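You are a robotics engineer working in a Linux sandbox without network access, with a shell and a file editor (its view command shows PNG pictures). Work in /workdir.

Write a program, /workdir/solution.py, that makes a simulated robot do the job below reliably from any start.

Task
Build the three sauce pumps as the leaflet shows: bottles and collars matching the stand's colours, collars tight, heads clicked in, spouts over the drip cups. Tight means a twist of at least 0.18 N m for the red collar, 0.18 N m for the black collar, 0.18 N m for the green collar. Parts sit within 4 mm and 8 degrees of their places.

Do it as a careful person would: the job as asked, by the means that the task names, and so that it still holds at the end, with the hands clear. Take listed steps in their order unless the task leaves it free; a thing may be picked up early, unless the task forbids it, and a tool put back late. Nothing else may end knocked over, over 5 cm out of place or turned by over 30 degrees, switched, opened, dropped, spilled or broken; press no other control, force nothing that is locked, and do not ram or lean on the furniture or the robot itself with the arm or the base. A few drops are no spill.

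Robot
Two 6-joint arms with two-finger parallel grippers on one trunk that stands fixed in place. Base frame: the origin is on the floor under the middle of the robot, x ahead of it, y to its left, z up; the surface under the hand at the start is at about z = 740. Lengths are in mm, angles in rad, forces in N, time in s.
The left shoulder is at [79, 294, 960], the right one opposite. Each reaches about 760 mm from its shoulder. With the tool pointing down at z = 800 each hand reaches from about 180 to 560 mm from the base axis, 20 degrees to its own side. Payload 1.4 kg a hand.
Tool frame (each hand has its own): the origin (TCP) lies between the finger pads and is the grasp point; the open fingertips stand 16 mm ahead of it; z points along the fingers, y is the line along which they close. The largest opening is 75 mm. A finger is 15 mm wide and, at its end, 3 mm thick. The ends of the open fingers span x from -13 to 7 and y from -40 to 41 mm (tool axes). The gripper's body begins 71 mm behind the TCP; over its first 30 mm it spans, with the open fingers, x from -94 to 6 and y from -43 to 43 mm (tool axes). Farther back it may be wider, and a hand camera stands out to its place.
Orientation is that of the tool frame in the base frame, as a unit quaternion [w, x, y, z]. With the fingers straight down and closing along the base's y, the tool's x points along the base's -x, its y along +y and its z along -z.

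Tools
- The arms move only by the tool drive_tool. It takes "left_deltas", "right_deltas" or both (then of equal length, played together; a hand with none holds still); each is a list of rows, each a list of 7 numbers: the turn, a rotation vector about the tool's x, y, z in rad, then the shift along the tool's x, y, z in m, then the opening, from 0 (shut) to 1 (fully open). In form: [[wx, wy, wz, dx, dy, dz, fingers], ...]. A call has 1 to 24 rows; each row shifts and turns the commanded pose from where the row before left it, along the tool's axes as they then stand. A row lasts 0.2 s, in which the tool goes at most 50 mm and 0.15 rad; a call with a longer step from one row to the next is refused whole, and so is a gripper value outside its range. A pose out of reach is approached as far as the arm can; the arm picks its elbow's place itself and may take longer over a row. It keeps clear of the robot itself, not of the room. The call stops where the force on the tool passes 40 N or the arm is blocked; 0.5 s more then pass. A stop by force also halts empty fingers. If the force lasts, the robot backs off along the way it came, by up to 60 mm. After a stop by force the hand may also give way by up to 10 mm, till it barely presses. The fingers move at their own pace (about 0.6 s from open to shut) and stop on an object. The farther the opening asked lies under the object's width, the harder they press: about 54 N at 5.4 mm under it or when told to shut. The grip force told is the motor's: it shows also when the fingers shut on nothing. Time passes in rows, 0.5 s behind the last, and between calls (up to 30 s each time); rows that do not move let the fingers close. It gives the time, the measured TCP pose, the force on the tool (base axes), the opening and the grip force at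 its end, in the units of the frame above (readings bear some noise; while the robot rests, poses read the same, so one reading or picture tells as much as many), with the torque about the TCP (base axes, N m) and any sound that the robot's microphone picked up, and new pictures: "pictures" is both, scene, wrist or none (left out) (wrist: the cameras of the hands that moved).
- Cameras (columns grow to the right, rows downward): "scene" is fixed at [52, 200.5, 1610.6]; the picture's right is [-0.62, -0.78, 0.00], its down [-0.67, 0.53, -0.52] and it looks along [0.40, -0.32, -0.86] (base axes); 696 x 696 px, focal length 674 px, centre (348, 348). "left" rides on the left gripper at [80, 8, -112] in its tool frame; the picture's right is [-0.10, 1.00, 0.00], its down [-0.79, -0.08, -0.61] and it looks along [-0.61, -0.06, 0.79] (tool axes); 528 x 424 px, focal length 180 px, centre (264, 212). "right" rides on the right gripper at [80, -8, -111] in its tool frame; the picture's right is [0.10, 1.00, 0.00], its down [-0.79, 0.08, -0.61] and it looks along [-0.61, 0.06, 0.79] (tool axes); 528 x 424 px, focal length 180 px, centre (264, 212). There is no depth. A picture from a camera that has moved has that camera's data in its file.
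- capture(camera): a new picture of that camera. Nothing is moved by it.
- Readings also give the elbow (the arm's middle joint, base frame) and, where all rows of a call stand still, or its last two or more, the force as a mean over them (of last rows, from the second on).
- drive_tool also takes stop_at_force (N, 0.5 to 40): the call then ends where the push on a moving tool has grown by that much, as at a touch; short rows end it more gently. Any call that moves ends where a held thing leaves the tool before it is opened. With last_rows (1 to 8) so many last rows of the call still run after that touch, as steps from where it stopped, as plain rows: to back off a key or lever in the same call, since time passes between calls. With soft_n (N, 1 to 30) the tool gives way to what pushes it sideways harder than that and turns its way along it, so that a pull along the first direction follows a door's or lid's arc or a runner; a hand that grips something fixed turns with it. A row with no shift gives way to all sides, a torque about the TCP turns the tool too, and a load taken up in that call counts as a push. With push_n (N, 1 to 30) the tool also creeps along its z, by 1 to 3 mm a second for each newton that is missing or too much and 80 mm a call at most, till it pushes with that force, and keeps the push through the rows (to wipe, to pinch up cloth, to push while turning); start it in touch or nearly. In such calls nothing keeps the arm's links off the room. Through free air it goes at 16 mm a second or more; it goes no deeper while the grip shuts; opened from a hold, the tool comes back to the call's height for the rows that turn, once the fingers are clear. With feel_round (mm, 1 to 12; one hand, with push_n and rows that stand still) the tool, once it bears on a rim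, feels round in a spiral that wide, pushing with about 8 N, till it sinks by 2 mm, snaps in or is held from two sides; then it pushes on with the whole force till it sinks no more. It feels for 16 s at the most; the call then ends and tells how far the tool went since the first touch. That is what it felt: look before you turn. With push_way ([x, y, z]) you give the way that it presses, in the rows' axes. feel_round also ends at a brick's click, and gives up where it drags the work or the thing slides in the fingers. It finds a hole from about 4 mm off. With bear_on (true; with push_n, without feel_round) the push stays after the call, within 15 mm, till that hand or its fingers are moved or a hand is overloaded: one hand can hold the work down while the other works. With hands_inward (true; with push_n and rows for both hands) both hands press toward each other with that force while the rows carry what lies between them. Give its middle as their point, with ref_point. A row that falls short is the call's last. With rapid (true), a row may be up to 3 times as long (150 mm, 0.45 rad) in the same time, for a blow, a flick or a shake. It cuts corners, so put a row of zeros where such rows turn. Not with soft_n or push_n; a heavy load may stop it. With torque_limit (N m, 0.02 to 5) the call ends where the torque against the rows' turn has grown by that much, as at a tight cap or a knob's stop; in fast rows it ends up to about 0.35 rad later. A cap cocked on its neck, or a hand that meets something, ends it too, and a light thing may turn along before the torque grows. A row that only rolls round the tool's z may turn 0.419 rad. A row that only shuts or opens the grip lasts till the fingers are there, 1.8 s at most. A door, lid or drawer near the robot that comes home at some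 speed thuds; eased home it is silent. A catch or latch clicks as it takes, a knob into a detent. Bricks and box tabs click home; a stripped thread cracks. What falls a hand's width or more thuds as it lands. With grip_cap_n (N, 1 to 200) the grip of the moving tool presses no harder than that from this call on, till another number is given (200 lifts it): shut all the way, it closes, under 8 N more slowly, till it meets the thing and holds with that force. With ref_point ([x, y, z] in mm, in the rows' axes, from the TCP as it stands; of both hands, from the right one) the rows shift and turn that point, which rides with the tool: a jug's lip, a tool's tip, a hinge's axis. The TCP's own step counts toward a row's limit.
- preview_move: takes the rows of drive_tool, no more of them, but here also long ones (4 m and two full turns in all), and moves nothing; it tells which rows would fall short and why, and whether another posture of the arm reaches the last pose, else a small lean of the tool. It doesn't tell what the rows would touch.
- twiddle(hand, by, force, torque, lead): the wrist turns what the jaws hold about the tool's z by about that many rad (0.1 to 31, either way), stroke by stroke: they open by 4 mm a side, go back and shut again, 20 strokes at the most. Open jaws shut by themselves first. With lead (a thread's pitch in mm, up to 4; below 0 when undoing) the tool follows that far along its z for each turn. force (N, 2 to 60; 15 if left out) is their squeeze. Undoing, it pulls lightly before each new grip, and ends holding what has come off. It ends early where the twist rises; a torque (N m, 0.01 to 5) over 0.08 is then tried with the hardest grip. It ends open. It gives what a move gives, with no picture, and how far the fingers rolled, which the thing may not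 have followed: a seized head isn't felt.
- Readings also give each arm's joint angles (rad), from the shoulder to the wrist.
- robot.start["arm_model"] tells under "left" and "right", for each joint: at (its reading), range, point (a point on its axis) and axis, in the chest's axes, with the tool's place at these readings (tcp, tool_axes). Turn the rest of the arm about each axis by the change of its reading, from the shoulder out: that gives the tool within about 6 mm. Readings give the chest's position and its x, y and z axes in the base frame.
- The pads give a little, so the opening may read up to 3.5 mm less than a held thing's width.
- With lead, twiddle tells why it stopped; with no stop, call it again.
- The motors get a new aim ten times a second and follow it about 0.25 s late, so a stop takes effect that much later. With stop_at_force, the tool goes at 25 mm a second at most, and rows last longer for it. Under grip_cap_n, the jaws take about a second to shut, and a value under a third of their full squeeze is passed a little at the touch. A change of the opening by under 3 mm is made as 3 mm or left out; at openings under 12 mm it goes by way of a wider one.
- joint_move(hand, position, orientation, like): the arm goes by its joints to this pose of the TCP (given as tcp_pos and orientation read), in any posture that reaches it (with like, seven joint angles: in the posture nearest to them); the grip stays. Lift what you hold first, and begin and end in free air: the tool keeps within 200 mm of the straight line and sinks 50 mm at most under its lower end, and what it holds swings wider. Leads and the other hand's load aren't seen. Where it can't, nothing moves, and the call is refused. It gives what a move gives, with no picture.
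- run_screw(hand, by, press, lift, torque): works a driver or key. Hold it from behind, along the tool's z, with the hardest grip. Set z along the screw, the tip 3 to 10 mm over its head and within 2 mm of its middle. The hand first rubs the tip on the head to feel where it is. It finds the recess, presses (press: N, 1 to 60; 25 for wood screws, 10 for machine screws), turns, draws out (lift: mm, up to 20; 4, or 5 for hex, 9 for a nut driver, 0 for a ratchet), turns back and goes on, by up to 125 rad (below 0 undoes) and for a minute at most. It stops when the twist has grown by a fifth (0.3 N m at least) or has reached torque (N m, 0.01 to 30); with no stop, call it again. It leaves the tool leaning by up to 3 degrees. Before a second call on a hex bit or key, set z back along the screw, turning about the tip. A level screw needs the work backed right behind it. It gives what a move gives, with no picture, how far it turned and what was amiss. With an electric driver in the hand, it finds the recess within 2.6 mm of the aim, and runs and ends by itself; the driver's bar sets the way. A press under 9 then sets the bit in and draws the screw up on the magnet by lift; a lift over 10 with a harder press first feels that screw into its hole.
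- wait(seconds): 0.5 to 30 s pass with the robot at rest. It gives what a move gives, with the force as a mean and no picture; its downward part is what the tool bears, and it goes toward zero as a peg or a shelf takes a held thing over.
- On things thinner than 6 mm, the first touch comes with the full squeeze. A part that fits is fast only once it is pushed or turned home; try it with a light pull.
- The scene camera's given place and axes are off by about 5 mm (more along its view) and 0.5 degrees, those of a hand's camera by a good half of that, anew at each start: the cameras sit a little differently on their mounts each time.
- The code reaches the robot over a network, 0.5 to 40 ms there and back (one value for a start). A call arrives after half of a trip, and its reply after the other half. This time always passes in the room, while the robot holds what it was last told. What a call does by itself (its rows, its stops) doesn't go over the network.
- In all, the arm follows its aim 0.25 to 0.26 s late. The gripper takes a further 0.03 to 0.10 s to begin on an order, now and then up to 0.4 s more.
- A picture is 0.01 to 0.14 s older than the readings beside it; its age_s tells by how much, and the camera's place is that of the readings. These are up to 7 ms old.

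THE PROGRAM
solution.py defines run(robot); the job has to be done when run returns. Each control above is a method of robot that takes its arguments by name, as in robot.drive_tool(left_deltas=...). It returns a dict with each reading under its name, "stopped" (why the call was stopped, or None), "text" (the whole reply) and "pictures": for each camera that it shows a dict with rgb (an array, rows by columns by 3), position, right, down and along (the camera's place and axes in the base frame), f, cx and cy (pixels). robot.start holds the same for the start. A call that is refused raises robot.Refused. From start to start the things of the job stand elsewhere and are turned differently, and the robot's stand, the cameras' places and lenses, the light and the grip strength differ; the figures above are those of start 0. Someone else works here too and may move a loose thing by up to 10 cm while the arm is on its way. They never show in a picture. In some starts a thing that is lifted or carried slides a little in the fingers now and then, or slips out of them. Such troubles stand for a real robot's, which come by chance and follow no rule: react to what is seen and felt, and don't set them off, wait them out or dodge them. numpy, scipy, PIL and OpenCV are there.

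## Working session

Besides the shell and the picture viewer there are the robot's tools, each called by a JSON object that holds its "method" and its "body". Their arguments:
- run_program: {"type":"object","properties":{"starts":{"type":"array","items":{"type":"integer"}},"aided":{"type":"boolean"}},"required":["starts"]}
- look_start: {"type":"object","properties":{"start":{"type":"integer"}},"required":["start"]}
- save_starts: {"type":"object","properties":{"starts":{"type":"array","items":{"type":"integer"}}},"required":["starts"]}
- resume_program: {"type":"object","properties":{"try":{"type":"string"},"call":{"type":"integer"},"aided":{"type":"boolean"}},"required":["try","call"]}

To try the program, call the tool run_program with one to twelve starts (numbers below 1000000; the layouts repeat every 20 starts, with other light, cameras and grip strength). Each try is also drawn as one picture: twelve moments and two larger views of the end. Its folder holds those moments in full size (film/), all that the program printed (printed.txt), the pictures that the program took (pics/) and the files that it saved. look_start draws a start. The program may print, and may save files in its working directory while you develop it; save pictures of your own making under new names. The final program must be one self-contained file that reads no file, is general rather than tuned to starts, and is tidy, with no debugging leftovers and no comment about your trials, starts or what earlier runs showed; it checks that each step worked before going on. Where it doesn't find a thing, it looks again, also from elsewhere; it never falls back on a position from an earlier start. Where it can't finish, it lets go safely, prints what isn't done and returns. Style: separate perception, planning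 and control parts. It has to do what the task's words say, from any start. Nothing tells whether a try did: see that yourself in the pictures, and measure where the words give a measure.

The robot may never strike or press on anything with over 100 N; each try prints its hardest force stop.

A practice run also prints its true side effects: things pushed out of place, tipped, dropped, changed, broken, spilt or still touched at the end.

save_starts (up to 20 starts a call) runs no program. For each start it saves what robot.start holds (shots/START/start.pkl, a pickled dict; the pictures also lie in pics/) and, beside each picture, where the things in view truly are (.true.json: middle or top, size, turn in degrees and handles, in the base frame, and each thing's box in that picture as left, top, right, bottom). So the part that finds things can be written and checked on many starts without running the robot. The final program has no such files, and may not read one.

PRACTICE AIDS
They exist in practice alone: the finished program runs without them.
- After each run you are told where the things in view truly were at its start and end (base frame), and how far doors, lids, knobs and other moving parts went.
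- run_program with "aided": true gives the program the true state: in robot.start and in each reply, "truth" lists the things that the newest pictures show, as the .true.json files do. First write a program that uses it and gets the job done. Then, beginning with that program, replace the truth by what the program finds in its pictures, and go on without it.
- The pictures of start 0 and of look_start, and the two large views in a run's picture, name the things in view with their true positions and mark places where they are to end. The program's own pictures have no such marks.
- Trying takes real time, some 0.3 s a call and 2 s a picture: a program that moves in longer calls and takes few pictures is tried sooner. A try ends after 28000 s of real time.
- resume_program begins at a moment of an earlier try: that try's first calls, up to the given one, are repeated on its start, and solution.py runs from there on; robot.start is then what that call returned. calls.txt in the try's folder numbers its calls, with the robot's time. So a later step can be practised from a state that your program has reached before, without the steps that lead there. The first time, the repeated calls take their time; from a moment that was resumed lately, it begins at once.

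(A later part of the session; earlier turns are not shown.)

View /workdir/pics/m.png

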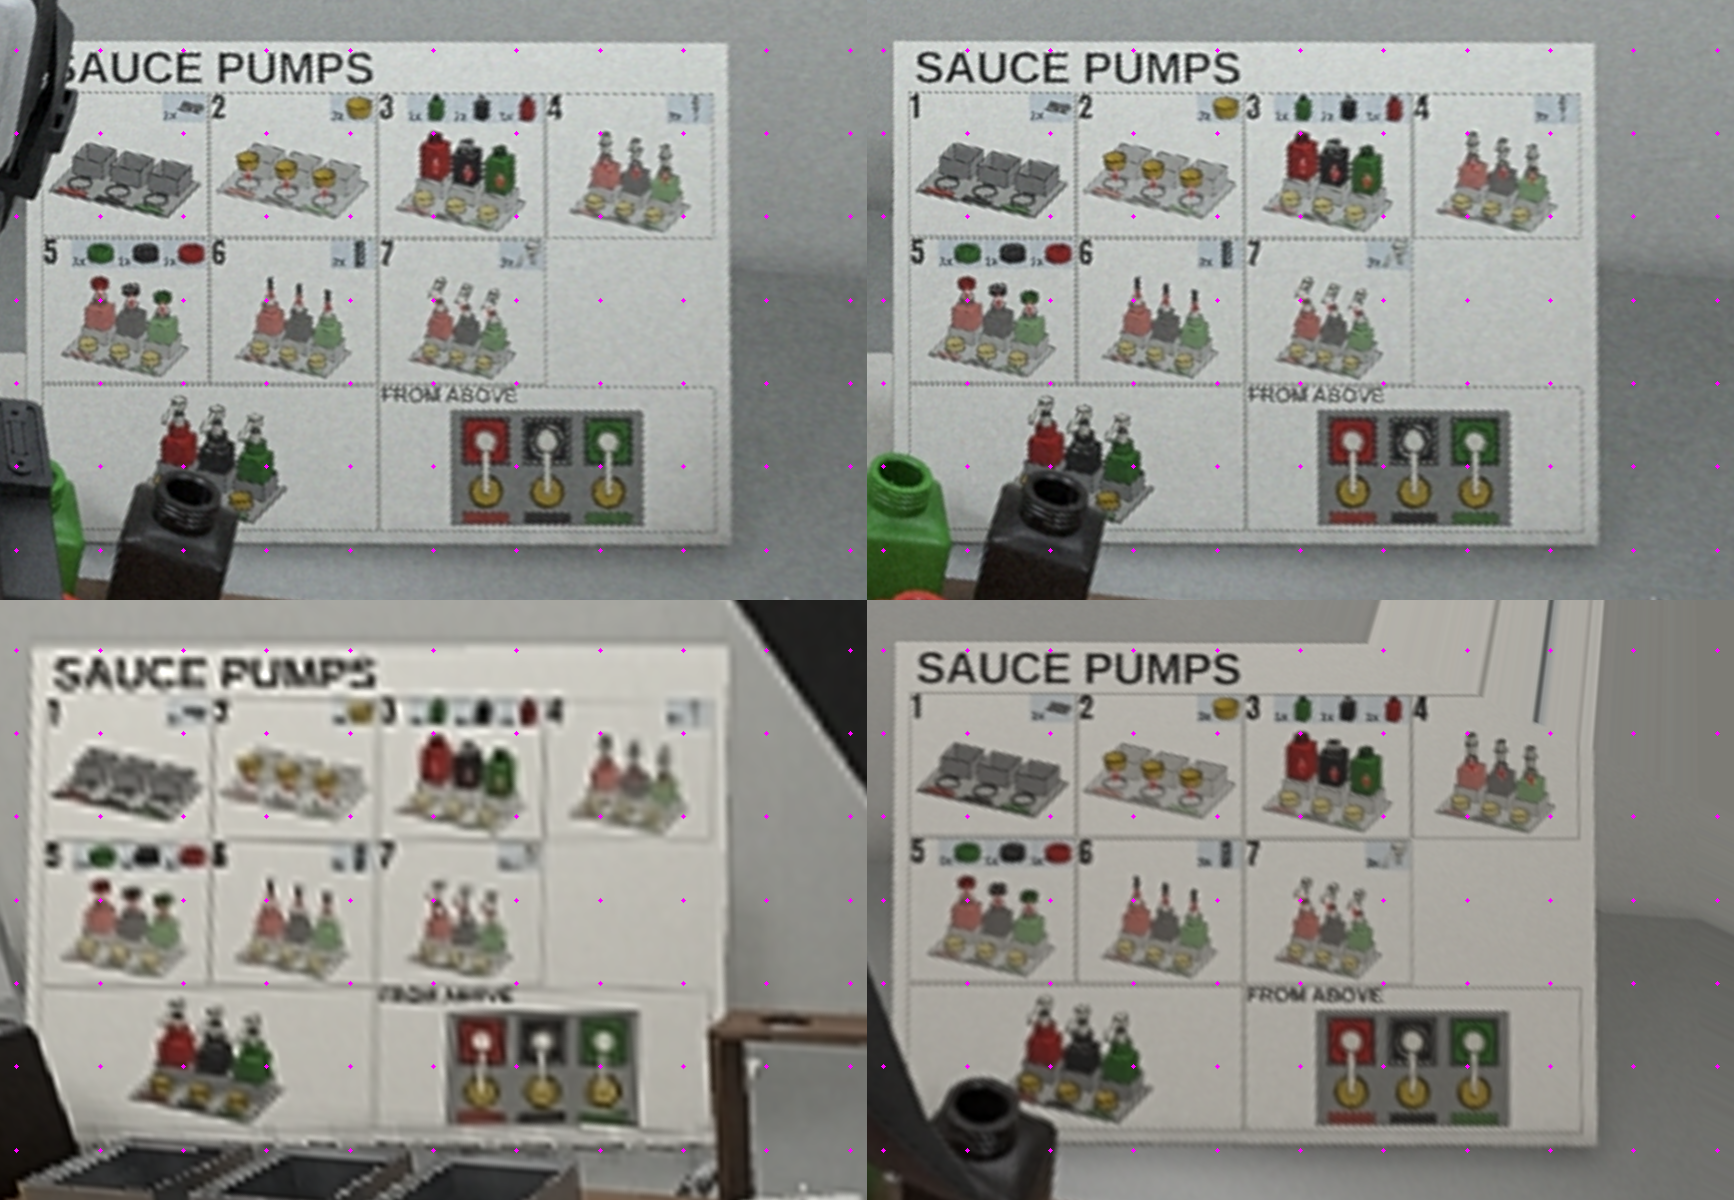

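```bash
cd /workdir && cat src/a_geometry.py src/b_models.py
```

```text
"""Builds three sauce pumps in their stand, in the leaflet's order.

The file runs from the bottom layer up: geometry, models, perception, planning, control and the job itself.
Lengths are in mm, angles in rad and poses are 4 x 4 matrices in the base frame unless a name says otherwise.
"""
import itertools
from dataclasses import dataclass, field

import cv2
import numpy as np
from scipy import ndimage
from scipy.optimize import linear_sum_assignment
from scipy.sparse.csgraph import dijkstra
from scipy.spatial import ConvexHull
from scipy.spatial.transform import Rotation

# ======================================================================================================================
# Geometry
# ======================================================================================================================

EX, EY, EZ = np.eye(3)
DEG = np.pi / 180


def unit(v):
    v = np.asarray(v, float)
    return v / np.maximum(np.linalg.norm(v, axis=-1, keepdims=True), 1e-12)


def norm(v):
    return np.linalg.norm(v, axis=-1)


def wrap(angle, period=2 * np.pi):
    return (angle + period / 2) % period - period / 2


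def rot(vector):
    """Rotation matrices of rotation vectors."""
    vector = np.asarray(vector, float)
    return Rotation.from_rotvec(vector.reshape(-1, 3)).as_matrix().reshape(vector.shape[:-1] + (3, 3))


def rot_about(axis, angle):
    return rot(np.asarray(angle, float)[..., None] * axis)


def rotvec(matrix):
    return Rotation.from_matrix(matrix.reshape(-1, 3, 3)).as_rotvec().reshape(matrix.shape[:-2] + (3,))


def rot_between(a, b):
    """The shortest rotation that takes direction a to direction b."""
    axis = np.cross(a, b)
    return rot(unit(axis) * np.arctan2(norm(axis), np.dot(a, b)))


def angle_between(a, b):
    return np.arccos(np.clip(np.sum(unit(a) * unit(b), -1), -1, 1))


def frame(rotation=np.eye(3), origin=(0, 0, 0)):
    rotation, origin = np.asarray(rotation, float), np.asarray(origin, float)
    out = np.zeros(np.broadcast_shapes(rotation.shape[:-2], origin.shape[:-1]) + (4, 4))
    out[..., :3, :3], out[..., :3, 3], out[..., 3, 3] = rotation, origin, 1
    return out


def shift(vector):
    return frame(origin=vector)


def upright(origin, yaw=0.0):
    return frame(rot_about(EZ, yaw), origin)


def axes_from(z, y):
    """Rotation whose z axis is z and whose y axis is as near to y as may be."""
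    z = unit(z)
    x = unit(np.cross(y, z))
    return np.stack(np.broadcast_arrays(x, np.cross(z, x), z), -1)


def across(axis):
    return unit(np.cross(axis, EX if abs(unit(axis)[0]) < 0.9 else EY))


def inverse(pose):
    back = np.swapaxes(pose[..., :3, :3], -1, -2)
    return frame(back, -(back @ pose[..., :3, 3:])[..., 0])


def apply(pose, points):
    """Points (3,) or (n, 3) carried by one pose or by a stack of poses."""
    points = np.asarray(points, float)
    if points.ndim == 1:
        return pose[..., :3, :3] @ points + pose[..., :3, 3]
    return points @ np.swapaxes(pose[..., :3, :3], -1, -2) + pose[..., None, :3, 3]


def turned(pose, rotation, pivot):
    """The pose after a rotation, given in the outer frame, about a point."""
    return frame(rotation, pivot - rotation @ pivot) @ pose


def blend(a, b, fractions):
    """Poses on the straight way from a to b."""
    t = np.asarray(fractions, float)[..., None]
    return frame(a[:3, :3] @ rot(t * rotvec(a[:3, :3].T @ b[:3, :3])), a[:3, 3] + t * (b[:3, 3] - a[:3, 3]))


def gap_between(a, b):
    """Distance and angle between two poses."""
    return norm(a[:3, 3] - b[:3, 3]), norm(rotvec(a[:3, :3].T @ b[:3, :3]))


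def heading(direction):
    return np.arctan2(direction[..., 1], direction[..., 0])


def circle_points(centre, axis, radius, count):
    u = across(axis)
    angles = (np.arange(count)[:, None] + 0.5) * 2 * np.pi / count
    outward = np.cos(angles) * u + np.sin(angles) * np.cross(unit(axis), u)
    return np.asarray(centre, float) + radius * outward, outward


class Solid:
    """A convex piece of one material, the hull of its corners."""

    def __init__(self, corners, material):
        hull = ConvexHull(corners)
        self.material = material
        self.corners = np.asarray(corners, float)[hull.vertices]
        self.triangles = np.asarray(corners, float)[hull.simplices]
        self.planes = hull.equations[np.unique(np.round(hull.equations, 3), axis=0, return_index=True)[1]]
        self.low, self.high = self.corners.min(0), self.corners.max(0)
        self.centre = (self.low + self.high) / 2
        self.radius = norm(self.corners - self.centre).max()

    def distance(self, points):
        """Signed distance; it is on the short side next to corners."""
        return (self.planes[:, :3] @ points.T + self.planes[:, 3:]).max(0)

    def entry(self, eye, rays, shrink):
        """Where eye + t * ray enters the solid, as t; infinite for a miss."""
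        rate = self.planes[:, :3] @ rays.T + 1e-12
        t = -((self.planes[:, :3] @ eye + self.planes[:, 3])[:, None] + shrink) / rate
        enter = np.where(rate < 0, t, 0).max(0, initial=0)
        return np.where(enter < np.where(rate > 0, t, np.inf).min(0), enter, np.inf)


class Shape:
    """Solids for sight lines and clearances, and the edges that a picture shows of them.

    An edge sample is a row: point, direction, radius, slope. With a radius it stands for the two outlines of a round
    rod about that point.
    """

    def __init__(self, material):
        self.solids, self.material = [], material
        self.edges = np.zeros((0, 8))

    def of(self, material):
        """Sets the material of the solids that follow."""
        self.material = material
        return self

    def _add_edges(self, points, directions, radii=0.0, slope=0.0):
        rows = np.zeros((len(points), 8))
        rows[:, :3], rows[:, 3:6], rows[:, 6], rows[:, 7] = points, directions, radii, slope
        self.edges = np.vstack([self.edges, rows])
        return self

    def line(self, a, b, count):
        a, b = np.asarray(a, float), np.asarray(b, float)
        return self._add_edges(a + (np.arange(count)[:, None] + 0.5) / count * (b - a), unit(b - a))

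    def outline(self, corners, counts):
        for a, b, count in zip(corners, np.roll(corners, -1, 0), itertools.cycle(counts)):
            self.line(a, b, count)
        return self

    def circle(self, centre, radius, count, axis=EZ):
        points, outward = circle_points(centre, axis, radius, count)
        return self._add_edges(points, np.cross(unit(axis), outward))

    def hull(self, *corners):
        self.solids.append(Solid(np.vstack(corners), self.material))
        return self

    def box(self, low, high):
        return self.hull(list(itertools.product(*zip(low, high))))

    def rod(self, a, b, radius, end_radius=None, count=0, solid=True):
        """A round rod or cone from a to b, with count samples on its outline."""
        a, b = np.asarray(a, float), np.asarray(b, float)
        end_radius = radius if end_radius is None else end_radius
        if solid:
            sides = 16 if max(radius, end_radius) > 13 else 12 if max(radius, end_radius) > 6 else 8
            swell = 2 / (1 + np.cos(np.pi / sides))
            self.hull(circle_points(a, b - a, radius * swell, sides)[0],
                      circle_points(b, b - a, end_radius * swell, sides)[0])
        t = (np.arange(count) + 0.5) / max(count, 1)
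        return self._add_edges(a + t[:, None] * (b - a), unit(b - a), radius + t * (end_radius - radius),
                               (end_radius - radius) / norm(b - a))

    def finish(self):
        self.corners = np.vstack([s.corners for s in self.solids])
        self.centre = (self.corners.min(0) + self.corners.max(0)) / 2
        self.radius = norm(self.corners - self.centre).max()
        self.centres = np.array([s.centre for s in self.solids])
        self.radii = np.array([s.radius for s in self.solids])
        return self

    def skin(self, step):
        """Points about step apart on the surface."""
        found = []
        for solid in self.solids:
            for a, b, c in solid.triangles:
                count = int(np.ceil(2 * max(norm(b - a), norm(c - a), norm(c - b)) / step))
                i, j = np.nonzero(np.add.outer(np.arange(count + 1), np.arange(count + 1)) <= count)
                found.append(a + np.outer(i / count, b - a) + np.outer(j / count, c - a))
        points = np.vstack([self.corners] + found)
        points = points[np.min([s.distance(points) for s in self.solids], 0) > -0.2]
        return points[np.sort(np.unique(np.floor(points / step), axis=0, return_index=True)[1])]

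    def distance(self, points, reach):
        """Signed distance of points in the shape's frame, cut off at reach."""
        out = np.full(len(points), float(reach))
        for solid in self.solids:
            near = np.flatnonzero(((points > solid.low - reach) & (points < solid.high + reach)).all(-1))
            if len(near):
                out[near] = np.minimum(out[near], solid.distance(points[near]))
        return out

    def entry(self, eye, rays, shrink):
        """Where each ray from the eye first meets the shape, as a multiple of the ray, and the material there."""
        depth, material = np.full(len(rays), np.inf), np.zeros(len(rays), int)
        offsets = self.centres - eye
        along = offsets @ unit(rays).T
        passes = (along ** 2 > (np.sum(offsets ** 2, -1) - self.radii ** 2)[:, None]) & (along > -self.radii[:, None])
        for k in np.flatnonzero(passes.any(1)):
            near = np.flatnonzero(passes[k])
            t = self.solids[k].entry(eye, rays[near], shrink[near])
            closer = t < depth[near]
            depth[near[closer]], material[near[closer]] = t[closer], self.solids[k].material
        return depth, material


@dataclass(eq=False)
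class Body:
    shape: Shape
    pose: np.ndarray

    @property
    def middle(self):
        return apply(self.pose, self.shape.centre)

    def distance(self, points, reach):
        return self.shape.distance(apply(inverse(self.pose), points), reach)


def first_hits(bodies, eye, rays, shrink=0.0):
    """For each ray from the eye: the multiple of it at which it first meets a body, the material and the body."""
    depth, material, which = np.full(len(rays), np.inf), np.zeros(len(rays), int), np.full(len(rays), -1)
    directions, shrink = unit(rays), np.broadcast_to(shrink, len(rays))
    for k, body in enumerate(bodies):
        offset = body.middle - eye
        along = directions @ offset
        near = np.flatnonzero((offset @ offset - along ** 2 < body.shape.radius ** 2) & (along > -body.shape.radius))
        if len(near):
            turn = body.pose[:3, :3]
            t, met = body.shape.entry((eye - body.pose[:3, 3]) @ turn, rays[near] @ turn, shrink[near])
            closer = t < depth[near]
            depth[near[closer]], material[near[closer]], which[near[closer]] = t[closer], met[closer], k
    return depth, material, which
from a_geometry import *

# ======================================================================================================================
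# Models. All poses from here on are in the board's frame: its origin is the middle of the board's top.
# ======================================================================================================================

GREY, BROWN, RED, GREEN, BLACK, YELLOW, WHITE, COIL, PAPER, UNKNOWN = range(10)
COLOURS = {"red": RED, "black": BLACK, "green": GREEN}

BOARD_IN_BASE_Z, TABLE_Z, BOARD_HALF = 750.0, -10.0, np.array([159.2, 359.2])
PLATE_Z, POCKET_X, POCKET_TOP, RING_X = 7.5, 55.3, 43.8, -11.0
STATION_Y = {"red": 80.0, "black": 0.0, "green": -80.0}
HOLDER_YS, PEG_X, SOCKET_X, RACK_X, RACK_TOP = (-200.0, -255.0, -310.0), 35.4, -39.6, 125.0, 99.5

CUP_HEIGHT, CUP_RADIUS = 20.0, 22.3
BOTTLE_HALF, BOTTLE_HEIGHT, NECK_RADIUS = 27.4, 104.0, 16.2
TUBE_HEIGHT, TUBE_RADIUS, FLANGE_Z, FLANGE_TOP = 119.5, 10.2, 92.6, 94.7
COLLAR_HEIGHT, COLLAR_RADIUS = 16.0, 20.7
SPRING_HEIGHT, SPRING_RADIUS = 36.0, 7.0
STEM_HEIGHT, STEM_RADIUS, HEAD_HEIGHT, KNOB_RADIUS = 27.0, 4.6, 44.5, 14.0
SPOUT_ROOT, SPOUT_BEND, SPOUT_END = np.array([[0, 0, 38.0], [66, 0, 36.4], [67, 0, 23.4]])
SPOUT_RADIUS = 4.1

LEAFLET_HALF, LEAFLET_LENGTH, LEAFLET_LEAN = 200.0, 285.0, 25 * DEG
MAX_OPENING, FINGERTIP = 75.0, 16.0


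def rectangle(x0, x1, y0, y1, z):
    return np.array([[x0, y0, z], [x1, y0, z], [x1, y1, z], [x0, y1, z]], float)


def on_axis(z):
    return np.array([0.0, 0.0, z])


def board_shape():
    (x, y), shape = BOARD_HALF, Shape(BROWN)
    shape.box((-x, -y, TABLE_Z + 2.9), (x, y, 0))
    shape.outline(rectangle(-x, x, -y, y, -1), (28, 60)).outline(rectangle(-x, x, -y, y, TABLE_Z + 2.9), (28, 60))
    return shape.finish()


def stand_shape():
    plate = rectangle(-55.2, 94.7, -124.6, 124.6, PLATE_Z)
    shape = Shape(BROWN).hull(plate * (1, 1, 0), plate - 0.1 * EZ)
    shape.of(GREY).hull(plate - 0.2 * EZ, plate).outline(plate, (22, 36))
    for colour, y in STATION_Y.items():
        outer, inner = (rectangle(POCKET_X - h, POCKET_X + h, y - h, y + h, POCKET_TOP) for h in (31.8, 30.0))
        shape.of(GREY).outline(outer, (8,)).circle((RING_X, y, PLATE_Z + 3), 22, 14)
        for k in range(4):
            top = np.vstack([outer[[k - 1, k]], inner[[k - 1, k]]])
            shape.hull(top, top * (1, 1, 0)).line(outer[k], (*outer[k, :2], PLATE_Z), 5)
        label = rectangle(-51.7, -37.7, y - 29.7, y + 29.7, PLATE_Z + 0.05)
        shape.of(COLOURS[colour]).hull(label, label - 0.2 * EZ).outline(label, (4, 12))
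    return shape.finish()


def holders_shape():
    """The pegs and sockets in which springs and heads may stand."""
    shape = Shape(BROWN)
    for y in HOLDER_YS:
        peg, socket = np.array([[PEG_X, y, 0], [SOCKET_X, y, 0]])
        shape.of(BROWN).rod(peg, peg + 12.3 * EZ, 4.3, count=2).circle(peg + 12.3 * EZ, 4.3, 6)
        shape.rod(socket, socket + 25.2 * EZ, 9.2, count=4).circle(socket + 25.2 * EZ, 9.2, 10).circle(socket, 9.2, 8)
        shape.of(BLACK).rod(socket + 24 * EZ, socket + 25.25 * EZ, 5).circle(socket + 25.2 * EZ, 5, 10)
    return shape.finish()


def rack_shape():
    shape, y = Shape(BROWN), HOLDER_YS[1]
    outer = rectangle(RACK_X - 19.8, RACK_X + 19.8, y - 84.3, y + 84.3, RACK_TOP)
    inner = rectangle(RACK_X - 19.8, RACK_X + 19.8, y - 80.3, y + 80.3, RACK_TOP - 3)
    shape.hull(outer, outer - 3 * EZ).outline(outer, (7, 22)).outline(inner, (7, 22))
    for side in (slice(0, 2), slice(2, 4)):
        top = np.vstack([outer[side], inner[side]])
        shape.hull(top, top * (1, 1, 0))
        for corner in top:
            shape.line(corner, corner * (1, 1, 0), 12)
    for y in HOLDER_YS:
        hole = np.array([RACK_X - 0.5, y, RACK_TOP])
        shape.of(GREY).rod(hole - EZ, hole + 0.05 * EZ, 10.9).circle(hole, 10.9, 12)
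    return shape.finish()


def leaflet_face(u, v):
    """Points of the leaflet's face in its own frame; u runs from -1 to 1 to the right, v from 0 to 1 upward."""
    u, v = np.broadcast_arrays(np.asarray(u, float), np.asarray(v, float))
    length = v * LEAFLET_LENGTH
    return np.stack([length * np.sin(LEAFLET_LEAN), -u * LEAFLET_HALF, length * np.cos(LEAFLET_LEAN)], -1)


def leaflet_shape():
    face = leaflet_face([-1, 1, 1, -1], [0, 0, 1, 1])
    return Shape(PAPER).hull(face, face + EX).outline(face, (30, 24)).finish()


def with_bore(shape, height, radius, count, material=BLACK):
    return shape.circle(on_axis(height), radius, count).of(material).rod(on_axis(height - 1), on_axis(height + 0.05),
                                                                          radius).finish()


def cup_shape():
    shape = Shape(YELLOW).rod(on_axis(0), on_axis(CUP_HEIGHT), 17.3, CUP_RADIUS, 5)
    return shape.circle(on_axis(CUP_HEIGHT), CUP_RADIUS, 36).circle(on_axis(0), 17.3, 28).finish()


def bottle_shape(material):
    def section(z):
        return [(a * (BOTTLE_HALF - 2.4 * k), b * (BOTTLE_HALF - 2.4 * (1 - k)), z)
                for a, b, k in itertools.product((1, -1), (1, -1), (0, 1))]

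    shape, flat = Shape(material), BOTTLE_HALF - 4
    shape.hull(section(0), section(80), circle_points(on_axis(87), EZ, NECK_RADIUS, 8)[0])
    for a, b in itertools.product((flat, -flat), repeat=2):
        shape.rod((a, b, 4), (a, b, 77), 4, count=12, solid=False)
    for z, side in itertools.product((0, 80), (BOTTLE_HALF, -BOTTLE_HALF)):
        shape.line((-flat, side, z), (flat, side, z), 8).line((side, -flat, z), (side, flat, z), 8)
    shape.rod(on_axis(87), on_axis(BOTTLE_HEIGHT), NECK_RADIUS, count=5).circle(on_axis(BOTTLE_HEIGHT), NECK_RADIUS, 24)
    return with_bore(shape, BOTTLE_HEIGHT, 10.75, 20)


def tube_shape():
    shape = Shape(WHITE).rod(on_axis(0), on_axis(58), 4, count=14).circle(on_axis(0), 4, 8)
    shape.rod(on_axis(58), on_axis(67), 4, TUBE_RADIUS, 3).rod(on_axis(67), on_axis(FLANGE_Z), TUBE_RADIUS, count=8)
    shape.rod(on_axis(FLANGE_Z), on_axis(FLANGE_TOP), 16)
    shape.circle(on_axis(FLANGE_Z), 16, 20).circle(on_axis(FLANGE_TOP), 16, 20)
    shape.rod(on_axis(FLANGE_TOP), on_axis(TUBE_HEIGHT), TUBE_RADIUS, count=7)
    return with_bore(shape.circle(on_axis(TUBE_HEIGHT), TUBE_RADIUS, 20), TUBE_HEIGHT, 7.4, 14, GREY)


def collar_shape(material):
    shape = Shape(material).rod(on_axis(0), on_axis(COLLAR_HEIGHT), COLLAR_RADIUS, count=4)
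    shape.circle(on_axis(COLLAR_HEIGHT), COLLAR_RADIUS, 36).circle(on_axis(0), COLLAR_RADIUS, 28)
    return with_bore(shape, COLLAR_HEIGHT, 10.8, 16, BROWN if material == BLACK else BLACK)


def spring_shape():
    shape = Shape(COIL).rod(on_axis(0), on_axis(SPRING_HEIGHT), SPRING_RADIUS, count=10)
    return shape.circle(on_axis(0), SPRING_RADIUS, 10).circle(on_axis(SPRING_HEIGHT), SPRING_RADIUS, 10).finish()


def head_shape():
    shape = Shape(WHITE).rod(on_axis(0), on_axis(STEM_HEIGHT), STEM_RADIUS, count=8).circle(on_axis(0), STEM_RADIUS, 8)
    shape.rod(on_axis(STEM_HEIGHT), on_axis(HEAD_HEIGHT), KNOB_RADIUS, count=5)
    shape.circle(on_axis(STEM_HEIGHT), KNOB_RADIUS, 24).circle(on_axis(HEAD_HEIGHT), KNOB_RADIUS - 0.7, 24)
    out, down = SPOUT_BEND - SPOUT_ROOT, SPOUT_END - SPOUT_BEND
    shape.rod(SPOUT_ROOT, SPOUT_BEND + 2 * EX, SPOUT_RADIUS).rod(SPOUT_BEND, SPOUT_END, SPOUT_RADIUS)
    shape.rod(SPOUT_ROOT + 0.25 * out, SPOUT_ROOT + 0.93 * out, SPOUT_RADIUS, count=14, solid=False)
    shape.rod(SPOUT_BEND + 0.3 * down, SPOUT_END, SPOUT_RADIUS, count=3, solid=False)
    return shape.circle(SPOUT_END, SPOUT_RADIUS, 8, down).finish()


# Cuts through a finger from its tip back: z, its front and rear x, and its inner and outer face beyond the half opening.
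FINGER_CUTS = np.array([[17.3, 5.0, -4.0, 0.2, 3.4],
                        [-1.0, 5.0, -19.0, 0.3, 5.4],
                        [-36.0, 5.0, -52.0, 2.6, 18.5],
                        [-54.0, 5.0, -84.0, 2.6, 26.3],
                        [-76.0, 6.0, -94.0, 2.6, 27.0]])


def finger_shape(side, cuts=FINGER_CUTS):
    """One finger of the shut hand, in the tool's frame."""
    shape = Shape(BLACK)
    rings = [np.array([(front, side * outer, z), (front, side * inner, z), (rear, side * inner, z),
                       (rear, side * outer, z)]) for z, front, rear, inner, outer in cuts]
    for k, count in enumerate((8, 16, 8)):
        shape.hull(rings[k], rings[k + 1]).line(rings[k][0], rings[k + 1][0], count)
        shape.line(rings[k][2], rings[k + 1][2], count)
    return shape.line(rings[0][2], rings[0][3], 2).of(UNKNOWN).hull(rings[3], rings[4]).finish()


def palm_shape():
    shape = Shape(UNKNOWN).box((-94, -45, -92), (8, 45, -65)).box((-94, -15, -112), (-70, 15, -90))
    return shape.rod((-44, 0, -90), (-44, 0, -196), 30).finish()


def camera_shape():
    return Shape(UNKNOWN).rod((-16, 0, -122), (80, 0, -122), 11).box((70, -23, -138), (106, 23, -104)).finish()


def link_shape(length, radius):
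    return Shape(UNKNOWN).rod(on_axis(-0.8 * radius), on_axis(length + 0.8 * radius), radius).finish()


class Gripper:
    """The hand's solids, and points on their surface for clearance checks."""

    def __init__(self):
        self.fingers, self.palm, self.camera = (finger_shape(1), finger_shape(-1)), palm_shape(), camera_shape()
        fine, coarse = self.fingers[0].skin(4.5), self.fingers[0].skin(11)
        self.finger_skin = np.vstack([fine[fine[:, 2] > -14], coarse[(coarse[:, 2] <= -14) & (coarse[:, 2] > -66)]])
        self.finger_skin[:, 2] = np.minimum(self.finger_skin[:, 2], FINGERTIP)
        self.body_skin = np.vstack([self.palm.skin(20), self.camera.skin(16)])

    def finger_bodies(self, tool, opening):
        return [Body(shape, tool @ shift(side * opening / 2 * EY)) for shape, side in zip(self.fingers, (1, -1))]

    def bodies(self, tool, opening):
        return self.finger_bodies(tool, opening) + [Body(self.palm, tool), Body(self.camera, tool)]

    def finger_points(self, opening):
        one = self.finger_skin + opening / 2 * EY
        return np.vstack([one, one * (1, -1, 1)])

    def points(self, opening):
        return np.vstack([self.finger_points(opening), self.body_skin])


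GRIPPER = Gripper()
FIXTURE = [Body(make(), np.eye(4)) for make in (board_shape, stand_shape, holders_shape, rack_shape)]
```

```bash
cd /workdir && cat src/c_kinematics.py src/d_vision.py
```

```text
from b_models import *

# ======================================================================================================================
# Kinematics, and the difference between an arm's readings and where it truly is
# ======================================================================================================================

JOINT_LOW = np.array([-2.583, -1.536, 0.035, -1.536, 0.035, -2.059])
JOINT_HIGH = np.array([3.019, 2.059, 3.054, 1.536, 3.107, 2.059])
UPPER_ARM, FOREARM, WRIST_LINK, ELBOW_SET, SHOULDER_SET = 264.0, 252.25, 74.0, np.arctan2(60, 245), 20.0
WRIST_IN_TOOL = np.array([-44.0, 0.0, -166.29])


def step_pose(pose, step, pivot):
    """The pose after a small turn step[:3] about the pivot and a shift step[3:]."""
    return shift(step[3:]) @ turned(pose, rot(step[:3]), pivot)


def pose_step(a, b):
    """The turn about a's origin and the shift that take pose a to pose b."""
    turn = rotvec(b[..., :3, :3] @ np.swapaxes(a[..., :3, :3], -1, -2))
    return np.concatenate([turn, b[..., :3, 3] - a[..., :3, 3]], -1)


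class Chain:
    """One arm as its readings describe it, in the robot's base frame. side is 1 for left and -1 for right."""

    def __init__(self, side):
        self.side, self.root = side, np.array([60.0, 300.0 * side, 960.0])

    def joints_at(self, q):
        """Shoulder, elbow, the wrist's first joint and its middle, and the axes of the link between the last two."""
        pitch = np.cumsum(q[..., 1:4], -1) - (0, ELBOW_SET, 0)
        lengths = np.array([UPPER_ARM, FOREARM, WRIST_LINK])
        out, up = (np.concatenate([np.zeros_like(pitch[..., :1]), np.cumsum(lengths * f(pitch), -1)], -1)
                   for f in (np.sin, np.cos))
        plane = rot_about(EZ, -self.side * q[..., 0])
        points = self.root + (SHOULDER_SET + out[..., None]) * plane[..., None, :, 0] + up[..., None] * EZ
        return points, plane @ rot_about(EY, pitch[..., 2])

    def forward(self, q):
        points, link = self.joints_at(q)
        axes = link @ rot_about(EX, -self.side * (q[..., 4] - np.pi / 2)) @ rot_about(EZ, -self.side * q[..., 5])
        return frame(axes, points[..., 3, :] - axes @ WRIST_IN_TOOL)

    def inverse(self, pose):
        """Joint angles for tool poses, and how far the arm is from being stretched out."""
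        wrist = apply(pose, WRIST_IN_TOOL) - self.root
        azimuth = heading(wrist)
        axes = rot_about(EZ, -azimuth) @ pose[..., :3, :3]
        pitch = np.arctan2(axes[..., 0, 2], axes[..., 2, 2]) % (2 * np.pi)
        out = norm(wrist[..., :2]) - SHOULDER_SET - WRIST_LINK * np.sin(pitch)
        up = wrist[..., 2] - WRIST_LINK * np.cos(pitch)
        bend = np.arccos(np.clip((out ** 2 + up ** 2 - UPPER_ARM ** 2 - FOREARM ** 2) / (2 * UPPER_ARM * FOREARM), -1, 1))
        shoulder = np.arctan2(out, up) - np.arctan2(FOREARM * np.sin(bend), UPPER_ARM + FOREARM * np.cos(bend))
        q = np.stack([-self.side * azimuth, shoulder, bend + ELBOW_SET, pitch - shoulder - bend - ELBOW_SET,
                      np.pi / 2 + self.side * np.arcsin(np.clip(axes[..., 1, 2], -1, 1)),
                      -self.side * np.arctan2(axes[..., 1, 0], axes[..., 1, 1])], -1)
        return q, UPPER_ARM + FOREARM - np.hypot(out, up)

    def sharpen(self, q, position):
        """Joint readings made to agree with the finer reading of the tool's position."""
        around = self.forward(q + np.vstack([np.zeros(6), np.eye(6) * 1e-4]))[:, :3, 3]
        jacobian = (around[1:] - around[0]).T / 1e-4
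        return q + jacobian.T @ np.linalg.solve(jacobian @ jacobian.T + 100 * np.eye(3), position - around[0])

    @staticmethod
    def loads(q):
        """The arm's own weight as it bears on each joint, roughly in N m."""
        pitch = np.cumsum(q[..., 1:4], -1) - (0, ELBOW_SET, 0)
        hand = 1.3 * np.sin(pitch[..., 2]) * (0.4 + 0.6 * np.sin(q[..., 4]))
        elbow = hand + 4.5 * np.sin(pitch[..., 1])
        shoulder = elbow + 8.0 * np.sin(pitch[..., 0])
        return np.stack([0 * hand, shoulder, elbow, hand, 0.7 * np.cos(pitch[..., 2]) * np.cos(q[..., 4]), 0 * hand], -1)


class Calibration:
    """Learns from located pictures where an arm's tool truly is on the board for given readings.

    Its numbers: the robot's pose (6), joint offsets (6), joint give per load (6) and an offset of the tool (6).
    """

    SPREAD = np.r_[[0.015] * 3, [20.0] * 3, [0.05] * 6, [0.002] * 6, [0.004] * 3, [1.5] * 3]
    SCATTER = np.r_[[0.003] * 3, [0.8] * 3]

    def __init__(self, chain, base_pose):
        self.chain, self.base_guess = chain, base_pose
        self.numbers, self.covariance = np.zeros(len(self.SPREAD)), np.diag(self.SPREAD ** 2)
        self.readings, self.poses, self.weights = [], [], []

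    def _base(self, numbers):
        return step_pose(self.base_guess, numbers[:6], apply(self.base_guess, self.chain.root))

    def _true_joints(self, q, numbers):
        return q + numbers[6:12] + numbers[12:18] * self.chain.loads(q)

    def tool(self, q, numbers=None):
        numbers = self.numbers if numbers is None else numbers
        offset = frame(rot(numbers[18:21]), numbers[21:])
        return self._base(numbers) @ self.chain.forward(self._true_joints(q, numbers)) @ offset

    def links(self, q):
        """Shoulder, elbow, the wrist's first joint, its middle and the end of its motor."""
        points, link = self.chain.joints_at(self._true_joints(q, self.numbers))
        points = np.concatenate([points, points[..., 3:, :] - 70 * link[..., None, :, 0]], -2)
        base = self._base(self.numbers)
        return points @ base[:3, :3].T + base[:3, 3]

    def solve(self, pose):
        """The readings for tool poses, and the room that they leave to the arm's limits (below 0: out of reach)."""
        offset = frame(rot(self.numbers[18:21]), self.numbers[21:])
        true, stretch = self.chain.inverse(inverse(self._base(self.numbers)) @ pose @ inverse(offset))
        q = 2 * true - self._true_joints(true, self.numbers)
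        q = q + true - self._true_joints(q, self.numbers)
        room = np.min([np.minimum(a - JOINT_LOW, JOINT_HIGH - a).min(-1) for a in (q, true)], 0)
        bend = np.minimum(q[..., 2], true[..., 2]) - ELBOW_SET
        return q, np.minimum(np.minimum(room, bend - 0.12), stretch / 15)

    def _jacobian(self, q):
        now = self.tool(q)
        steps = np.diag(self.SPREAD * 1e-3)
        return np.stack([pose_step(now, self.tool(q, self.numbers + s)) / s.sum() for s in steps], -1)

    def doubt(self, q):
        """Covariance of the tool's pose at these readings."""
        jacobian = self._jacobian(q)
        return jacobian @ self.covariance @ jacobian.T + np.diag(self.SCATTER ** 2)

    def learn(self, q, pose, information):
        """Takes in a tool pose that was seen at readings q."""
        self.readings.append(q)
        self.poses.append(pose)
        self.weights.append(np.linalg.inv(np.linalg.inv(information) + np.diag(self.SCATTER ** 2)))
        q, poses, weights = np.array(self.readings), np.array(self.poses), np.array(self.weights)
        for _ in range(3 if len(q) < 6 else 1):
            miss, jacobian = pose_step(self.tool(q), poses), self._jacobian(q)
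            trust = 1 / (1 + np.einsum("ni,nij,nj->n", miss, weights, miss) / 40) if len(q) > 5 else np.ones(len(q))
            weighted = np.swapaxes(jacobian, 1, 2) @ weights * trust[:, None, None]
            self.covariance = np.linalg.inv((weighted @ jacobian).sum(0) + np.diag(self.SPREAD ** -2))
            self.numbers = self.numbers + self.covariance @ (np.einsum("nki,ni->k", weighted, miss)
                                                             - self.numbers / self.SPREAD ** 2)


LINK_RADII = (50.0, 55.0, 42.0, 42.0)
LINK_SHAPES = [link_shape(*size) for size in zip((UPPER_ARM, FOREARM, WRIST_LINK, 70), LINK_RADII)]


class ArmState:
    """What is known of one arm: its readings, its calibration, its camera's mount and what it holds."""

    def __init__(self, name, base_pose):
        self.name, self.side = name, 1 if name == "left" else -1
        self.chain = Chain(self.side)
        self.model = Calibration(self.chain, base_pose)
        self.q, self.opening = np.zeros(6), MAX_OPENING
        self.mount = np.eye(4)
        self.held, self.in_hand = None, np.eye(4)
        self.seen_at, self.seen_miss = np.zeros(6), np.zeros(6)

    def miss(self, q):
        """What the calibration missed at the last located picture; that holds for readings near it."""
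        return self.seen_miss * np.exp(-0.5 * (norm(q - self.seen_at) / 0.6) ** 2)

    @property
    def tool(self):
        modelled = self.model.tool(self.q)
        return step_pose(modelled, self.miss(self.q), modelled[:3, 3])

    @property
    def root(self):
        return self.model.links(np.zeros(6))[0] - SHOULDER_SET * EX

    def readings_for(self, pose):
        """The joint readings at which the tool truly has this pose."""
        return self.model.solve(step_pose(pose, -self.miss(self.model.solve(pose)[0]), pose[:3, 3]))[0]

    def saw_tool_at(self, pose, information):
        self.model.learn(self.q, pose, information)
        self.seen_at, self.seen_miss = self.q, pose_step(self.model.tool(self.q), pose)

    def link_bodies(self):
        joints = self.model.links(self.q)
        return [Body(shape, frame(axes_from(b - a, across(b - a)), a))
                for shape, a, b in zip(LINK_SHAPES, joints, joints[1:])]

    def bodies(self):
        return GRIPPER.bodies(self.tool, self.opening) + self.link_bodies()
from c_kinematics import *

# ======================================================================================================================
# Perception: pictures, and fitting models to their edges
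# ======================================================================================================================

OPPONENTS = np.array([[1 / 3, 1 / 3, 1 / 3], [1, -1, 0], [0.5, 0.5, -1]], np.float32)
PALETTE = np.array([(150, 150, 150), (125, 92, 70), (190, 40, 35), (70, 145, 55), (45, 43, 42), (185, 150, 40),
                    (205, 205, 198), (150, 150, 150), (205, 203, 192), (0, 0, 0)]) @ OPPONENTS.T


def contrast_tables():
    """For each pair of materials: the change of colour to look for, and how much the opposite change counts."""
    count = len(PALETTE)
    change, opposite = np.zeros((count, count, 3)), np.zeros((count, count))
    for a, b in itertools.product(range(UNKNOWN), repeat=2):
        d = PALETTE[a] - PALETTE[b]
        if norm(d[1:]) > 15:
            brightness = 0.0 if {a, b} & {GREY, COIL} else 0.5 if BLACK in (a, b) else 0.15
            change[a, b] = unit(d * (brightness, 1, 1))
        elif abs(d[0]) > 30:
            change[a, b, 0], opposite[a, b] = 0.6 * np.sign(d[0]), 0.5 * (abs(d[0]) < 80)
        else:
            change[a, b, 0], opposite[a, b] = 0.4, 1
    return change, opposite


EDGE_CHANGE, EDGE_OPPOSITE = contrast_tables()


def white_balance(rgb):
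    pixels, gain = rgb[::4, ::4].reshape(-1, 3).astype(np.float32), np.ones(3)
    for tolerance in (0.25, 0.12, 0.06):
        balanced = pixels * gain
        level = balanced.mean(1)
        grey = (np.ptp(balanced, axis=1) < tolerance * level) & (level > 80) & (pixels.max(1) < 245)
        if grey.sum() > 50:
            gain = gain / np.median(balanced[grey] / level[grey, None], 0)
    return gain.astype(np.float32)


def picture_pose(picture):
    """Where a picture says that its camera is, in the robot's base frame."""
    u, _, vt = np.linalg.svd(np.c_[picture["right"], picture["down"], picture["along"]])
    return frame(u @ vt, picture["position"])


class View:
    """A picture, its camera's pose, and the parts of the robot that may stand in it."""

    def __init__(self, picture, pose, riders=(), others=()):
        self.rgb, self.pose = np.asarray(picture["rgb"], np.uint8), pose
        self.focal, self.centre = picture["f"], np.array([picture["cx"], picture["cy"]]) - 0.5
        self.size = np.array(self.rgb.shape[1::-1])
        self.gain = white_balance(self.rgb)
        self.riders, self.others = list(riders), list(others)

    @property
    def eye(self):
        return self.pose[:3, 3]

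    @property
    def robot(self):
        """riders are given in the camera's frame and go with it; others stand in the room."""
        return [Body(b.shape, self.pose @ b.pose) for b in self.riders] + self.others

    def balanced(self):
        return self.rgb * self.gain

    def project(self, points, pose=None):
        local = apply(inverse(self.pose if pose is None else pose), points)
        return local[..., :2] / np.maximum(local[..., 2:], 1e-3) * self.focal + self.centre, local[..., 2]

    def rays(self, pixels):
        return np.c_[(pixels - self.centre) / self.focal, np.ones(len(pixels))] @ self.pose[:3, :3].T

    def inside(self, pixels, depth, border=3):
        return (depth > 15) & ((pixels > border) & (pixels < self.size - 1 - border)).all(-1)

    def colours(self, pixels):
        """Brightness, red against green and yellow against blue at a table of places."""
        low = np.clip(pixels.min((0, 1)).astype(int) - 3, 0, self.size - 2)
        high = np.clip(pixels.max((0, 1)).astype(int) + 5, low + 2, self.size)
        patch = cv2.transform(self.rgb[low[1]:high[1], low[0]:high[0]].astype(np.float32), OPPONENTS * self.gain)
        return sample(cv2.GaussianBlur(patch, (0, 0), 0.6), pixels - low, cv2.INTER_CUBIC)

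    def covered(self, bodies, grow=0):
        """Mask of the pixels in which these bodies stand."""
        mask = np.zeros(self.rgb.shape[:2], np.uint8)
        for body in bodies:
            for solid in body.shape.solids:
                local = in_front(apply(inverse(self.pose) @ body.pose, solid.corners))
                if len(local) > 2:
                    pixels = np.clip(local[:, :2] / local[:, 2:] * self.focal + self.centre, -1e4, 1e4)
                    cv2.fillConvexPoly(mask, cv2.convexHull(np.round(pixels * 4).astype(np.int32)), 1, shift=2)
        return cv2.dilate(mask, np.ones((2 * grow + 1,) * 2, np.uint8)) > 0


def in_front(corners, near=10.0):
    """The corners of a convex solid in a camera's frame, cut off just before the lens."""
    front, back = corners[corners[:, 2] >= near], corners[corners[:, 2] < near]
    a, b = front[:, None], back[None]
    return np.vstack([front, (a + (b - a) * (a[..., 2:] - near) / (a[..., 2:] - b[..., 2:])).reshape(-1, 3)])


def sample(image, pixels, how=cv2.INTER_LINEAR):
    """The image's values at a table of places."""
    return cv2.remap(image, pixels.astype(np.float32), None, how, borderMode=cv2.BORDER_REPLICATE)


def edge_points(body, eye):
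    """Points on a body's edges and outlines, their directions, and which of them exist from this eye."""
    edges = body.shape.edges
    points, directions = apply(body.pose, edges[:, :3]), edges[:, 3:6] @ body.pose[:3, :3].T
    rod = edges[:, 6] > 0
    found = [(points[~rod], directions[~rod], np.ones((~rod).sum(), bool))]
    middle, axis, radius, slope = points[rod], directions[rod], edges[rod, 6:7], edges[rod, 7:8]
    height = np.sum((eye - middle) * axis, -1, keepdims=True)
    toward = eye - middle - height * axis
    cosine = np.clip((radius + slope * height) / np.maximum(norm(toward)[:, None], 1e-6), -1, 1)
    for side in (1, -1):
        outward = cosine * unit(toward) + side * np.sqrt(1 - cosine ** 2) * np.cross(axis, unit(toward))
        found.append((middle + radius * outward, unit(axis + slope * outward), np.abs(cosine[:, 0]) < 0.97))
    return [np.concatenate(column) for column in zip(*found)]


class Edges:
    """The edge samples of some bodies that a view should show, with the materials on either side of them."""

    def __init__(self, view, bodies, scene):
        points, directions, exists = map(np.concatenate, zip(*[edge_points(b, view.eye) for b in bodies]))
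        pixels, depth = view.project(points)
        index = np.flatnonzero(exists & view.inside(pixels, depth))
        points, pixels, depth = points[index], pixels[index], depth[index]
        tangents = unit(view.project(points + 0.5 * directions[index])[0] - pixels)
        normals = tangents[:, ::-1] * (-1, 1)
        aside = normals * np.maximum(0.8, 0.6 * view.focal / depth)[:, None]
        hit, material, _ = first_hits(list(scene) + view.robot, view.eye,
                                      view.rays(np.vstack([pixels, pixels + aside, pixels - aside])),
                                      np.repeat([0.5, 0, 0], len(pixels)))
        sides = material.reshape(3, -1)[1:].T
        seen = (hit[:len(pixels)] > depth - 1) & (sides != UNKNOWN).all(1)
        self.view, self.index, self.sides = view, index[seen], sides[seen]
        self.points, self.pixels, self.normals = points[seen], pixels[seen], normals[seen]
        self.telling = self.sides[:, 0] != self.sides[:, 1]

    def __len__(self):
        return len(self.points)

    def search(self, reach):
        """Offsets along each normal at which the picture has an edge of the right kind, and its strength there."""
        steps = np.arange(-reach - 1, reach + 1.01, 0.5)
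        if not len(self):
            return np.zeros((2, 0, len(steps) - 4))
        lines = self.pixels[:, None] + steps[:, None] * self.normals[:, None]
        tangents = (self.normals[:, ::-1] * (1, -1))[:, None]
        profile = self.view.colours(np.vstack([lines - tangents, lines, lines + tangents]))
        profile = profile.reshape(3, len(self), len(steps), 3).mean(0)
        rise = np.einsum("ntc,nc->nt", profile[:, 2:] - profile[:, :-2], EDGE_CHANGE[tuple(self.sides.T)])
        rise = np.maximum(rise, -rise * EDGE_OPPOSITE[tuple(self.sides.T)][:, None])
        before, here, after = rise[:, :-2], rise[:, 1:-1], rise[:, 2:]
        peak = (here > before) & (here >= after) & (here > 0)
        offsets = steps[2:-2] + 0.25 * peak * (before - after) / np.minimum(before - 2 * here + after, -1e-6)
        return offsets, here * peak * np.where(self.telling, 1, 0.5)[:, None]

    def jacobian(self, pivot):
        """How far each sample goes along its normal for a small turn about the pivot and a shift of its body."""
        local = apply(inverse(self.view.pose), self.points)
        slope = np.c_[self.normals, -np.sum(self.normals * local[:, :2], -1) / local[:, 2]]
        slope = slope * self.view.focal / local[:, 2:] @ self.view.pose[:3, :3].T
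        return np.c_[np.cross(self.points - pivot, slope), slope]


def match(offsets, strengths, expected, width):
    """For each sample: the way to the best edge near where it is expected, and how well that agrees (0 to 1)."""
    agreement = strengths ** 2 / (strengths ** 2 + 25) * np.exp(-0.5 * ((offsets - expected[:, None]) / width) ** 2)
    best = (np.arange(len(offsets)), (agreement * np.sqrt(strengths)).argmax(1))
    return offsets[best] - expected, agreement[best]


@dataclass
class Fit:
    pose: np.ndarray
    information: np.ndarray
    count: int = 0
    support: float = 0.0


def fit_pose(pose, pivot_in_pose, covariance, measure, widths):
    """Moves a pose from its guess till edges agree. measure(pose, pivot) gives pairs of Edges and their Jacobian."""
    guess, prior = pose, np.linalg.inv(covariance)
    fit = Fit(pose, np.zeros((6, 6)))
    for width in widths:
        pivot = apply(pose, pivot_in_pose)
        pairs = [(edges, jacobian) for edges, jacobian in measure(pose, pivot) if len(edges)]
        if not pairs:
            break
        offsets, strengths = map(np.concatenate, zip(*[edges.search(np.ceil(2.5 * width)) for edges, _ in pairs]))
        jacobian, telling = np.vstack([j for _, j in pairs]), np.concatenate([edges.telling for edges, _ in pairs])
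        drift, step = pose_step(guess @ shift(pivot_in_pose), pose @ shift(pivot_in_pose)), np.zeros(6)
        for _ in range(6):
            miss, agreement = match(offsets, strengths, jacobian @ step, width)
            weights = agreement * (telling | (width < 2.5)) / width ** 2
            information = jacobian.T @ (jacobian * weights[:, None])
            step = step + np.linalg.solve(information + prior, jacobian.T @ (weights * miss) - prior @ (drift + step))
        pose = step_pose(pose, step, pivot)
        fit = Fit(pose, information, int(telling.sum()), agreement[telling].sum() / max(telling.sum(), 1))
    return fit


def spread(turn, way):
    return np.diag(np.repeat([turn, way], 3) ** 2.0)


def fit_camera(view, landmarks, scene, covariance, widths, pivot=np.zeros(3)):
    """Corrects a view's pose by the edges of things whose places are known."""
    def measure(pose, about):
        view.pose = pose
        edges = Edges(view, landmarks, scene)
        return [(edges, -edges.jacobian(about))]

    fit = fit_pose(view.pose, pivot, covariance, measure, widths)
    view.pose = fit.pose
    return fit


def fit_body(views, body, scene, covariance, widths):
    """The pose near the body's at which its edges agree best with the views; scene holds the other bodies."""
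    def measure(pose, about):
        trial = Body(body.shape, pose)
        found = [Edges(view, [trial], list(scene) + [trial]) for view in views]
        return [(edges, edges.jacobian(about)) for edges in found]

    return fit_pose(body.pose, body.shape.centre, covariance, measure, widths)


def brownness(view):
    """Per pixel, from -1 to 1: whether it has the board's colour; 0 where the robot stands."""
    red, green, blue = cv2.split(cv2.GaussianBlur(view.balanced(), (0, 0), 1.0) + 3)
    warm, yellow = np.log(red / green), np.log(green / blue)
    brown = (warm > 0.14) & (warm < 0.55) & (yellow > 0.1) & (yellow < 0.55)
    return np.where(view.covered(view.robot, 2), 0, np.where(brown, 1, -1)).astype(np.float32)


def board_probes():
    """Points on and around the board, and whether they are brown (1) or not (-1)."""
    x, y = np.meshgrid(np.arange(-210.0, 211, 20), np.arange(-410.0, 411, 20))
    on_board = (np.abs(x) < BOARD_HALF[0]) & (np.abs(y) < BOARD_HALF[1])
    on_stand = (x > -55) & (x < 95) & (np.abs(y) < 125)
    points = np.stack([x, y, np.where(on_stand, PLATE_Z, 0)], -1).reshape(-1, 3)
    return points, np.where(on_board & ~on_stand, 1.0, -1.0).ravel()


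def board_agreement(view, brown, poses):
    """For each of these camera poses: how well the brown in the picture lies where the board would."""
    points, sign = board_probes()
    pixels, depth = view.project(points, poses)
    value = sample(brown, pixels) * view.inside(pixels, depth, 0)
    return np.where(sign > 0, np.where(value < 0, 0.6 * value, value), -np.maximum(value, 0)).sum(-1)


def search_camera(view, covariance, pivot=np.zeros(3)):
    """Brings a view's pose near to the truth when its guess may be far off."""
    random = np.random.default_rng(0)
    brown = cv2.GaussianBlur(brownness(view), (0, 0), 1.5)
    anchor, prior = view.pose @ shift(pivot), np.linalg.inv(covariance)
    mean, scatter = np.zeros(6), covariance
    for _ in range(7):
        steps = np.vstack([mean, random.multivariate_normal(mean, scatter, 250)])
        poses = frame(rot(steps[:, :3]) @ anchor[:3, :3], anchor[:3, 3] + steps[:, 3:]) @ shift(-pivot)
        score = board_agreement(view, brown, poses) - 1.5 * np.einsum("ni,ij,nj->n", steps, prior, steps)
        best = np.argsort(-score)[:20]
        mean, scatter = steps[best].mean(0), 1.3 * np.cov(steps[best].T) + 0.002 * covariance
    view.pose = poses[best[0]]


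def find_board(view):
    """The robot's base frame as seen from the board, from a view whose pose is given in the base frame."""
    brown = cv2.GaussianBlur(brownness(view), (0, 0), 3)
    best = np.array([480.0, -100.0, 0.0])
    for reach, count in (((240, 360, 0.6), (13, 19, 7)), ((40, 40, 0.15), (9, 9, 7)), ((10, 10, 0.04), (7, 7, 7))):
        grid = np.stack(np.meshgrid(*[np.linspace(-r, r, n) for r, n in zip(reach, count)]), -1).reshape(-1, 3) + best
        bases = inverse(upright(np.c_[grid[:, :2], np.full(len(grid), BOARD_IN_BASE_Z)], grid[:, 2]))
        score = np.concatenate([board_agreement(view, brown, part @ view.pose) for part in np.array_split(bases, 8)])
        best, base = grid[score.argmax()], bases[score.argmax()]
    return base
```

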